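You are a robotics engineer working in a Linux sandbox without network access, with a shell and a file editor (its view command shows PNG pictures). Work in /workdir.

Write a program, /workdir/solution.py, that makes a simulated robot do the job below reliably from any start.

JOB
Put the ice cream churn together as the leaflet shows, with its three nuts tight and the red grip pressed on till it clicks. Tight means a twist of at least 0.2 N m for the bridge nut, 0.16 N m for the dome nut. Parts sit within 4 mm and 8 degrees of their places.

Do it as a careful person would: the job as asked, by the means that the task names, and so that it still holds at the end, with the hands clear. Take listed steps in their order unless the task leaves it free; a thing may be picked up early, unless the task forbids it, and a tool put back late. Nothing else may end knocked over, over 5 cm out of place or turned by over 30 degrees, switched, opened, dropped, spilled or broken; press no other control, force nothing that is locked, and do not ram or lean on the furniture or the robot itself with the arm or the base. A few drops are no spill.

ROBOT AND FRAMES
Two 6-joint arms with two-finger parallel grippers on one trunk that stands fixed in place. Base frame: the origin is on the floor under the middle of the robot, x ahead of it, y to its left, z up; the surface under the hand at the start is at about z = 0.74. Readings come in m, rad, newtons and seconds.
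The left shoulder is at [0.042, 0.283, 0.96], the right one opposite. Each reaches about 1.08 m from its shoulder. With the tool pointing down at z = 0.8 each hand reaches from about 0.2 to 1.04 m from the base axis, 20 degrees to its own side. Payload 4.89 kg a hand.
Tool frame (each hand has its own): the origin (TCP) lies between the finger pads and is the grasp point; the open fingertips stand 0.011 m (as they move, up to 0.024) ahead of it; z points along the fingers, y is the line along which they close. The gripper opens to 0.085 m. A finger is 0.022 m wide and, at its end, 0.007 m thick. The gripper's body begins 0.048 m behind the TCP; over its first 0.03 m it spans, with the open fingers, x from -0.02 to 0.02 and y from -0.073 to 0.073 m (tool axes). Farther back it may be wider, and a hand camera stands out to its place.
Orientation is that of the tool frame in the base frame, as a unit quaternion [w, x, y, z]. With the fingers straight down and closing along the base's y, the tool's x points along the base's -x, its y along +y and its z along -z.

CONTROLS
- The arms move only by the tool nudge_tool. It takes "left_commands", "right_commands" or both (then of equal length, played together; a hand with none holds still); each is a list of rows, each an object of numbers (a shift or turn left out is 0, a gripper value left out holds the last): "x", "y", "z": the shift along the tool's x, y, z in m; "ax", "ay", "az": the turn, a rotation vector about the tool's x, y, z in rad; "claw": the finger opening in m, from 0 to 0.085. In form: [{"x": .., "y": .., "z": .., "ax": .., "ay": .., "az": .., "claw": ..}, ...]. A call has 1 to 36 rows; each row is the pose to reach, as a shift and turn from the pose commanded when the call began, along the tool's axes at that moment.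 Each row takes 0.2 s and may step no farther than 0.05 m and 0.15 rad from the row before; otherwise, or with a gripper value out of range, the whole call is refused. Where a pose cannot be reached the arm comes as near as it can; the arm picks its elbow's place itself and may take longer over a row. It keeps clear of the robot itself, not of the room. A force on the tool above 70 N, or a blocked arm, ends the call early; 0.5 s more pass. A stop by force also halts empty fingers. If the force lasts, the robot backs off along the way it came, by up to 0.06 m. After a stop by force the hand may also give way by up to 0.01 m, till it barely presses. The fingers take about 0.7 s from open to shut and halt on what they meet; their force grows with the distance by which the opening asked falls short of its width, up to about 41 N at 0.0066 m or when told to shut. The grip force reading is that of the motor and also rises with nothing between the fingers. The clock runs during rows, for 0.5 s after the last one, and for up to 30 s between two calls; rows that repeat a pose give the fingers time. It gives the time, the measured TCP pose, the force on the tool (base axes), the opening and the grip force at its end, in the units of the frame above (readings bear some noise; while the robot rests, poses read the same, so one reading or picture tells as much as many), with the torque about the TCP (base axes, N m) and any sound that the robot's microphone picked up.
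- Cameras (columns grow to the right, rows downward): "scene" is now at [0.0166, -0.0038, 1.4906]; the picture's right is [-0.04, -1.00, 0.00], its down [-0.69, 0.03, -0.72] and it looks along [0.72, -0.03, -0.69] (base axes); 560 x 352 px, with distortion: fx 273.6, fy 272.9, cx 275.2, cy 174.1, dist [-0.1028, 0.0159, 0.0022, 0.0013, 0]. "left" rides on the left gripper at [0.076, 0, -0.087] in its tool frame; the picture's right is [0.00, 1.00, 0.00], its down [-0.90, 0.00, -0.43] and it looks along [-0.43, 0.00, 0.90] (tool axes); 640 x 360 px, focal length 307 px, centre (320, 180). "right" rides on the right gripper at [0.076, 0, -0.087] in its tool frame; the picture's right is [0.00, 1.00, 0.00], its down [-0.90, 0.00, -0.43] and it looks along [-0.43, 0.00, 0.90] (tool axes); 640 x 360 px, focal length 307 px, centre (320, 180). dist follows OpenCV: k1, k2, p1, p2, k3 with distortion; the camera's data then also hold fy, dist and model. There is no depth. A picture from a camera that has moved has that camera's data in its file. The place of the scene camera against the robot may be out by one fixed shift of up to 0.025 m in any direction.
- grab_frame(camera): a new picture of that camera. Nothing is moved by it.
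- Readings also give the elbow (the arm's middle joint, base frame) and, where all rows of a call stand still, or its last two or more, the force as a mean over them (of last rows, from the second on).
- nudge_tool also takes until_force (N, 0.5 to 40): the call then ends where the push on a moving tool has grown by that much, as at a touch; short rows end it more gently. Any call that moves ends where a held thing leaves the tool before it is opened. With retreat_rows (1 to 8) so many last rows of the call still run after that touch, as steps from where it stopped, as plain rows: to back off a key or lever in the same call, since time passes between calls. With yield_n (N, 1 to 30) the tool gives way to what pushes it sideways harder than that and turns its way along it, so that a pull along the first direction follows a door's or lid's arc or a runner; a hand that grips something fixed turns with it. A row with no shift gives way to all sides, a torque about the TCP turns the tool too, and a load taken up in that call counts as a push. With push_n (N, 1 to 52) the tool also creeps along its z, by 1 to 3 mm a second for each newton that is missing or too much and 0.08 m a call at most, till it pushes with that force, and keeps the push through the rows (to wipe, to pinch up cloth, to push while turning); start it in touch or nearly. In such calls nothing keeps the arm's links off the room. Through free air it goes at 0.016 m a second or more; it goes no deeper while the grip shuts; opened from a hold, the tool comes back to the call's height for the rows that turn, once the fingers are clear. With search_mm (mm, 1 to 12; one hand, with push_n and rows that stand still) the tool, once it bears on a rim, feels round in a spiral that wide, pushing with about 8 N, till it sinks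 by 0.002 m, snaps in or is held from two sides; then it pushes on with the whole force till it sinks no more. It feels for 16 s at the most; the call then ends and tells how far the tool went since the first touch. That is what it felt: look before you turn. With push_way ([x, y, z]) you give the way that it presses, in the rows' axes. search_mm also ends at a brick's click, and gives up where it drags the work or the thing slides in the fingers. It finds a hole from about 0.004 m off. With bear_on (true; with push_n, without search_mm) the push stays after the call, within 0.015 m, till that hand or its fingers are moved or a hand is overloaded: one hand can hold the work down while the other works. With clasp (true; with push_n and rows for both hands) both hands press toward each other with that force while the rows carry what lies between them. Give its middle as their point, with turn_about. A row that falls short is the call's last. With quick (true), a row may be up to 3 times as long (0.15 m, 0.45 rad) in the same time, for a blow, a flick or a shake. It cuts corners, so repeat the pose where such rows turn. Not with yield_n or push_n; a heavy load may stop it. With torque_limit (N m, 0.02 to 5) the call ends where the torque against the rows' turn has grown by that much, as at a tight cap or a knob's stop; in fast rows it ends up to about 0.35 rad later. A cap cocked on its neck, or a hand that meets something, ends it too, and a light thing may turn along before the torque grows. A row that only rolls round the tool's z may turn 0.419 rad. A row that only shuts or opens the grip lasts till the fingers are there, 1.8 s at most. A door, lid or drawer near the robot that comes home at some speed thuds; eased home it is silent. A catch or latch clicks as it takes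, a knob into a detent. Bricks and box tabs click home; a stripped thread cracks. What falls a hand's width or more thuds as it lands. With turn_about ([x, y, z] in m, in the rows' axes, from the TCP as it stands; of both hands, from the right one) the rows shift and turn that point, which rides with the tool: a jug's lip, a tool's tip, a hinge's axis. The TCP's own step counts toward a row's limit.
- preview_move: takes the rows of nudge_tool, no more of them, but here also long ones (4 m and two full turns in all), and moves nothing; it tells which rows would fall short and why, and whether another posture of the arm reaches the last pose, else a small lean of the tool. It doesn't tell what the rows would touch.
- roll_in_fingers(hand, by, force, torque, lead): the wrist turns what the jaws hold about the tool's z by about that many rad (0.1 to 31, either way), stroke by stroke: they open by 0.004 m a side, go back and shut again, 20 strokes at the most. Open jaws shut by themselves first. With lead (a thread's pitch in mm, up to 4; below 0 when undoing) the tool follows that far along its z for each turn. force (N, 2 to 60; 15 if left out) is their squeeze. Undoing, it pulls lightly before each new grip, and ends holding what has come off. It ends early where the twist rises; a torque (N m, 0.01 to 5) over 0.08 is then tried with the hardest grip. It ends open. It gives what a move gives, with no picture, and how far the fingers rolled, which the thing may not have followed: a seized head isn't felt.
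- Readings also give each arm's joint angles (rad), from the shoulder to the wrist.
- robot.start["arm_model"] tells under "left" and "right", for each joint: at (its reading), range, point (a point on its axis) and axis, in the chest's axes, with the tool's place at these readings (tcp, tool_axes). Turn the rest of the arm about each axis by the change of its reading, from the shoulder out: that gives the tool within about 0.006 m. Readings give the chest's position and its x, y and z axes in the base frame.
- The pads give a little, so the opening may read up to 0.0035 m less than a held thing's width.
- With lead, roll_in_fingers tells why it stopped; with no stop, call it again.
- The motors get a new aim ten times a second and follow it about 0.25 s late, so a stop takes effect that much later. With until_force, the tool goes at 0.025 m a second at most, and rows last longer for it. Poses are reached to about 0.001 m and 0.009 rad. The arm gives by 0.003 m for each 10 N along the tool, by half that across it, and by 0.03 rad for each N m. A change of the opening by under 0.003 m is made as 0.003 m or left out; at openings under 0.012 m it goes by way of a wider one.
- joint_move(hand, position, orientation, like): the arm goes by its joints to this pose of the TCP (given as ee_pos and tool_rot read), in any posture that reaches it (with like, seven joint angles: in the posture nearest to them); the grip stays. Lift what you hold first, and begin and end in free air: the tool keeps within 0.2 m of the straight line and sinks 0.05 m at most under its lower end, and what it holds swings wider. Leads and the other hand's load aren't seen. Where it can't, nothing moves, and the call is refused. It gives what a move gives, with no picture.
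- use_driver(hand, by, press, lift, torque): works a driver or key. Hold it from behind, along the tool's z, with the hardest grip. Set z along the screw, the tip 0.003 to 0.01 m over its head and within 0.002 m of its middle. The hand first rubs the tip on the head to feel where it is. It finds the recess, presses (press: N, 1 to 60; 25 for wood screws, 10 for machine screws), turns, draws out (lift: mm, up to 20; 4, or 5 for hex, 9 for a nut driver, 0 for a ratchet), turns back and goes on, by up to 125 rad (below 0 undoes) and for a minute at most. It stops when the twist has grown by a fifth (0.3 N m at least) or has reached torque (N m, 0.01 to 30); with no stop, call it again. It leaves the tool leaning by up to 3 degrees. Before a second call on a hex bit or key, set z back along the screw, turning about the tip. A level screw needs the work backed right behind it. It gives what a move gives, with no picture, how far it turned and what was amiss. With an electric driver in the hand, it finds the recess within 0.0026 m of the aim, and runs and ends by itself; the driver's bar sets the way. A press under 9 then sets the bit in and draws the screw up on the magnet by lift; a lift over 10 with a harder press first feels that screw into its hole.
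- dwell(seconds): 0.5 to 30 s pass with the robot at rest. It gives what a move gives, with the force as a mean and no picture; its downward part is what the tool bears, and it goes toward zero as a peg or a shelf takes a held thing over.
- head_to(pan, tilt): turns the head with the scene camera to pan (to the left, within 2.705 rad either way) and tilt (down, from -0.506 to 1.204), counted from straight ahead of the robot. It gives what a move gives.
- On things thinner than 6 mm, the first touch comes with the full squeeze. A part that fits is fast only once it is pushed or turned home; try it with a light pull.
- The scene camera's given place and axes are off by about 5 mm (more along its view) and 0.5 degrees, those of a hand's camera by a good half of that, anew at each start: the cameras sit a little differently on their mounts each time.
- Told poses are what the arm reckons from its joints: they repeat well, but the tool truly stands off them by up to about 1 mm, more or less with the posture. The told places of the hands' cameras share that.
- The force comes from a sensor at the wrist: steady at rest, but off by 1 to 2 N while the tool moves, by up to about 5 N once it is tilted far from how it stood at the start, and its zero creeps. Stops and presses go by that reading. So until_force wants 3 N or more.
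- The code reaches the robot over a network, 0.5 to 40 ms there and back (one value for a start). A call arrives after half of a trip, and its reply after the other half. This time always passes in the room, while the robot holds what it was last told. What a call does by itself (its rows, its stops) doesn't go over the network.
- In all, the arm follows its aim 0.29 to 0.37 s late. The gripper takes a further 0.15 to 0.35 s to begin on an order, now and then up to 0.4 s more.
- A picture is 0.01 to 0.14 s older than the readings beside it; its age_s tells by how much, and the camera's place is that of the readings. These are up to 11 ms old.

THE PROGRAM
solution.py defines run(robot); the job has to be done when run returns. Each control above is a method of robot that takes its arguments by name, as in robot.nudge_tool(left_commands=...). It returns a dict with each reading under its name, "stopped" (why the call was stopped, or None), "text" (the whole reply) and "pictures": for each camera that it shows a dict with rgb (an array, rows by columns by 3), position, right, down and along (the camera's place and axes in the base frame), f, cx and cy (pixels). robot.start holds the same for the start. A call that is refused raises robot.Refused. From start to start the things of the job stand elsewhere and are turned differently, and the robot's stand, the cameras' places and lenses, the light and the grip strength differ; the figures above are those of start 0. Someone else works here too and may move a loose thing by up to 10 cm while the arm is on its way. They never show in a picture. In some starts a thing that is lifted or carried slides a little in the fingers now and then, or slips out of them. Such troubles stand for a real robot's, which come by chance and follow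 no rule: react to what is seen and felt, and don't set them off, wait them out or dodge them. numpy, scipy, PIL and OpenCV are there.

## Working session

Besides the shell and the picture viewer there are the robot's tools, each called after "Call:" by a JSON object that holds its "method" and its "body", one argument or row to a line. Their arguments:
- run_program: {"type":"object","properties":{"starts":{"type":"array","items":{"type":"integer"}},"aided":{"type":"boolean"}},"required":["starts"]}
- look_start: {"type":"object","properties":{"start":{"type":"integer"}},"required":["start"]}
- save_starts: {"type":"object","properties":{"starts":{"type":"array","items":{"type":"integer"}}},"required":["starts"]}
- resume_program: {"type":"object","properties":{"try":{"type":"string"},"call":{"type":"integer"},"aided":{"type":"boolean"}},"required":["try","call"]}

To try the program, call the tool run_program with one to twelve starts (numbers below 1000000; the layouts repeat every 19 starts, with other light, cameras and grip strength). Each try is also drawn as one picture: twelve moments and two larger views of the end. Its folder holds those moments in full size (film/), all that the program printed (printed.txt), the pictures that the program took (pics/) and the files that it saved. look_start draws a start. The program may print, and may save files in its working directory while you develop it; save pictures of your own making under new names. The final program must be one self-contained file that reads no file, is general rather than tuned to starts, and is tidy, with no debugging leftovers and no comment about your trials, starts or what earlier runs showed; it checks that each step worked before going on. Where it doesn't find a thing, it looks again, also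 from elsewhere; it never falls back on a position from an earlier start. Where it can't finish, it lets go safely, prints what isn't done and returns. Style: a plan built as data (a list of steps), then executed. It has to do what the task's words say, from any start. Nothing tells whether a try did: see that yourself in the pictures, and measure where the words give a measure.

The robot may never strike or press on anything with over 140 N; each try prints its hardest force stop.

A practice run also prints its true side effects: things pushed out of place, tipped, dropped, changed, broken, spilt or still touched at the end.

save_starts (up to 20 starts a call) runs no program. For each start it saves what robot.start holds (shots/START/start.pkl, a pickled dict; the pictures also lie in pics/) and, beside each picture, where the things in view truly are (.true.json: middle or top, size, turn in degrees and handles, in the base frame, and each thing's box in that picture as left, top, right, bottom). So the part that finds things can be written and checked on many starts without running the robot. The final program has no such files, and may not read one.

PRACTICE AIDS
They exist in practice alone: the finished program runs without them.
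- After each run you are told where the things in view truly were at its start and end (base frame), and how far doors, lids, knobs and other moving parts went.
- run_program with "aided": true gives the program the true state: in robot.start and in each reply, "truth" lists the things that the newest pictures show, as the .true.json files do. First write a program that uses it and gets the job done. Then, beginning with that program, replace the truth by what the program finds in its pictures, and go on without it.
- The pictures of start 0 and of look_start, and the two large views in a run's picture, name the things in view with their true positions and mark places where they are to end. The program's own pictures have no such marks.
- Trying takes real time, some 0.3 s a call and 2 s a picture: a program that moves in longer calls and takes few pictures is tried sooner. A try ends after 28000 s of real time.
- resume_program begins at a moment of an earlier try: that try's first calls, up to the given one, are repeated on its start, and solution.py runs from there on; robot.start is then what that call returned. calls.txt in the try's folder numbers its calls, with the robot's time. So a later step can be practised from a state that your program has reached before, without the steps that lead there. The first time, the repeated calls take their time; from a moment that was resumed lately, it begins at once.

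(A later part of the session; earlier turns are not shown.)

View /workdir/v/m.png

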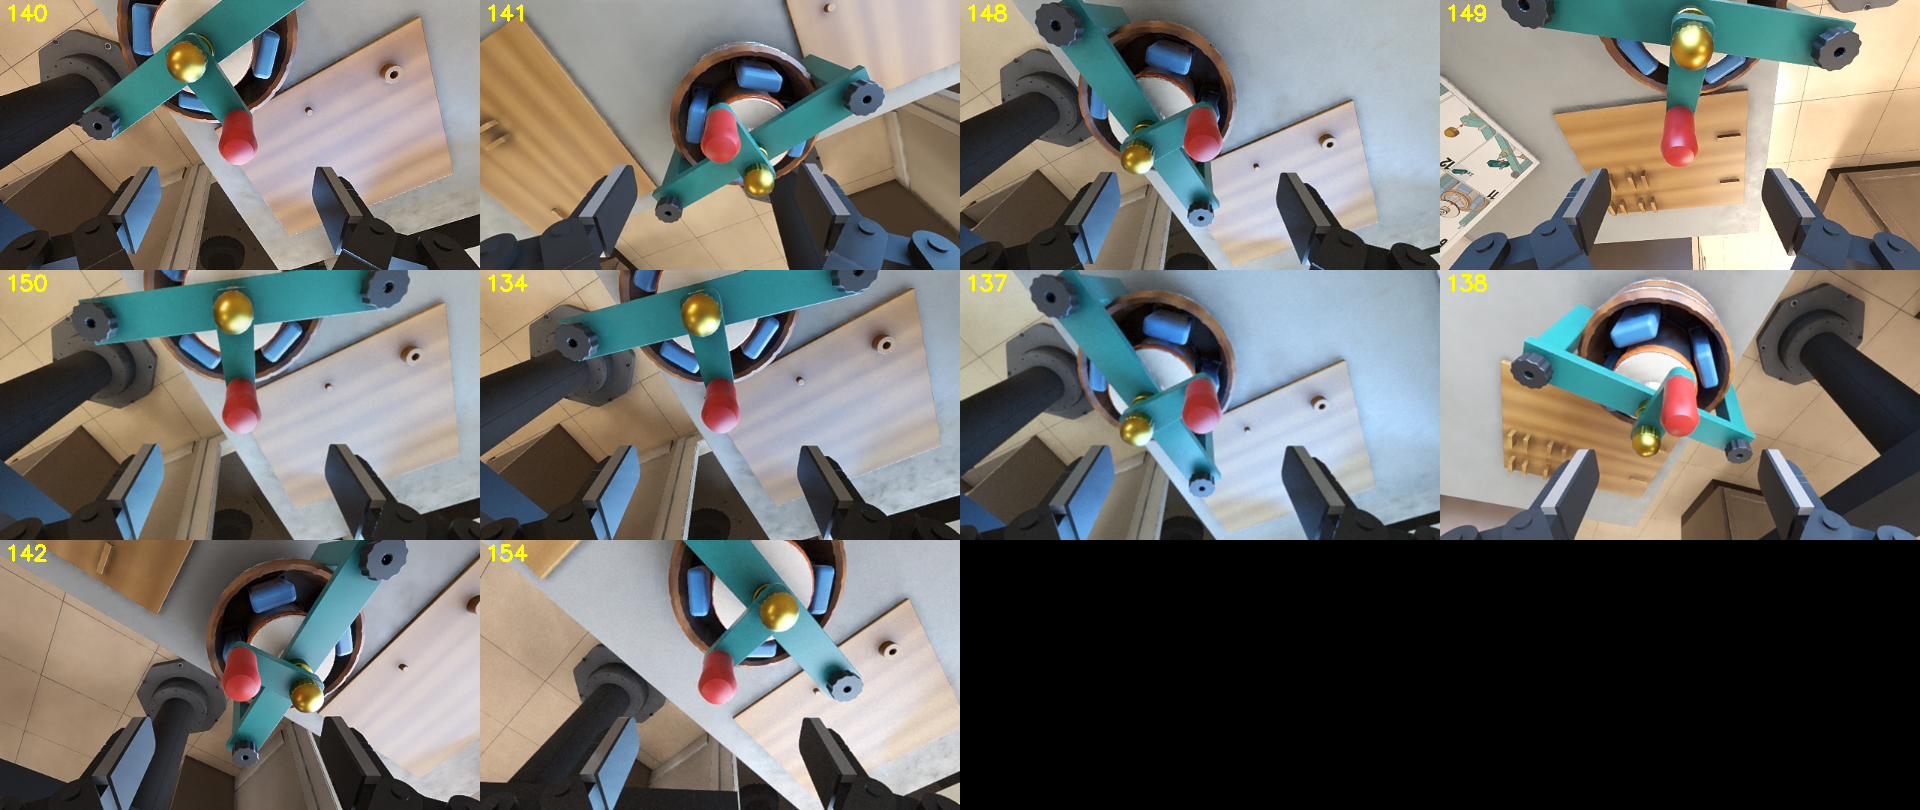

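View /workdir/runs/024_start137/film.png

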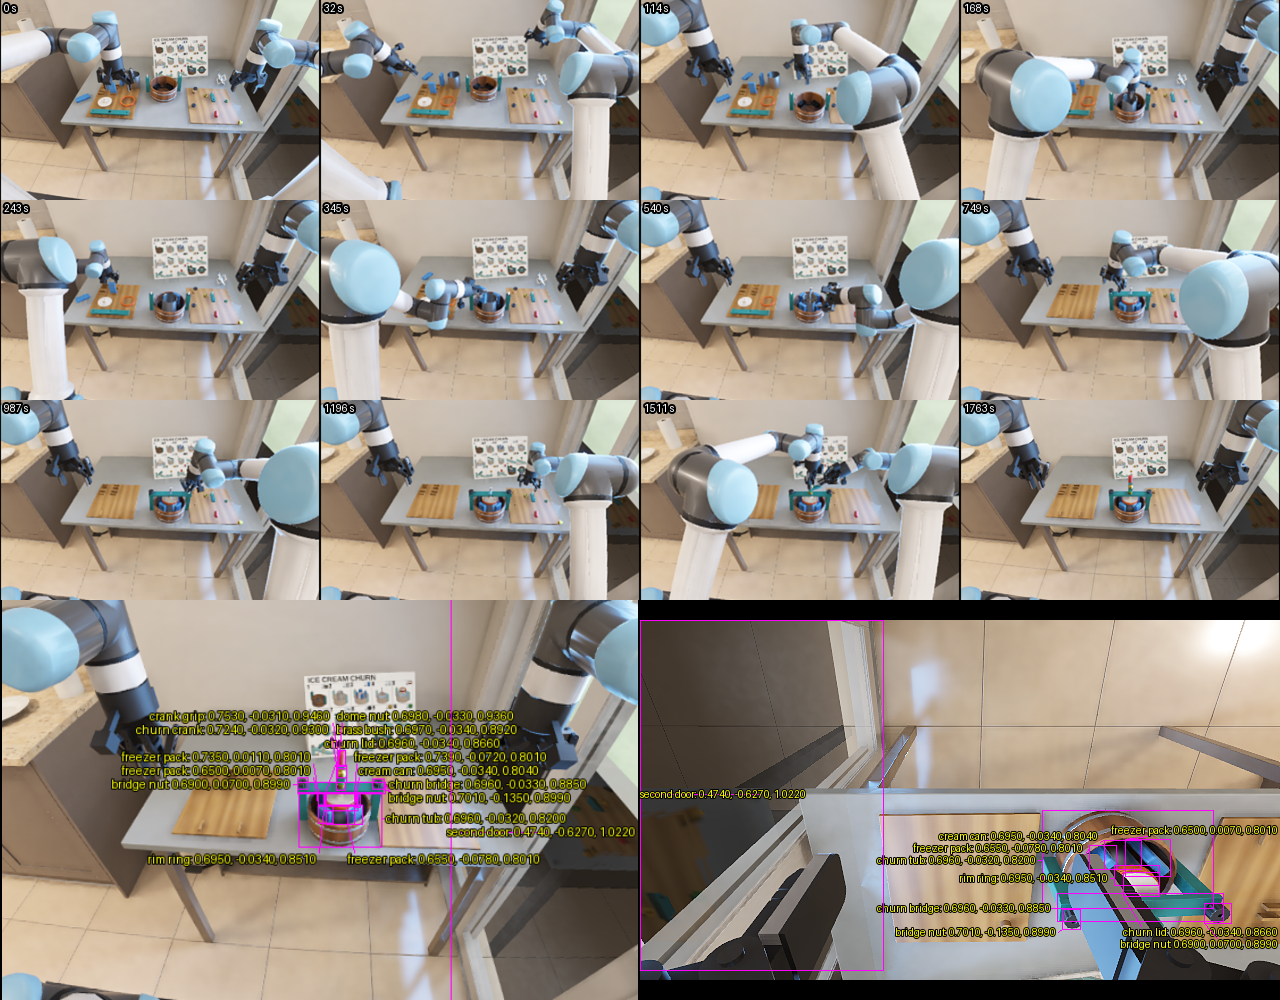

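View /workdir/runs/024_start149/film.png

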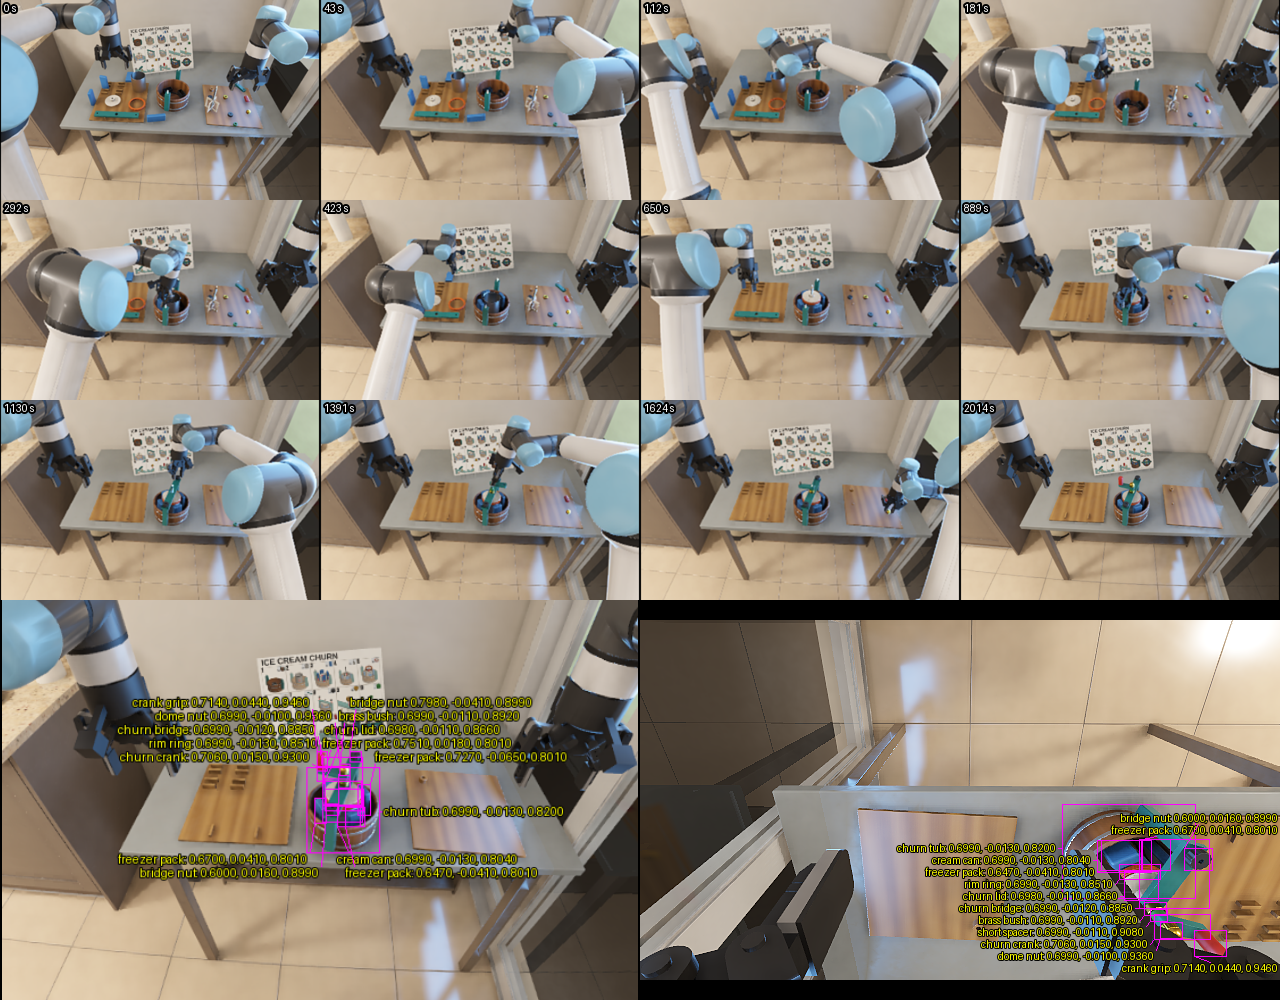

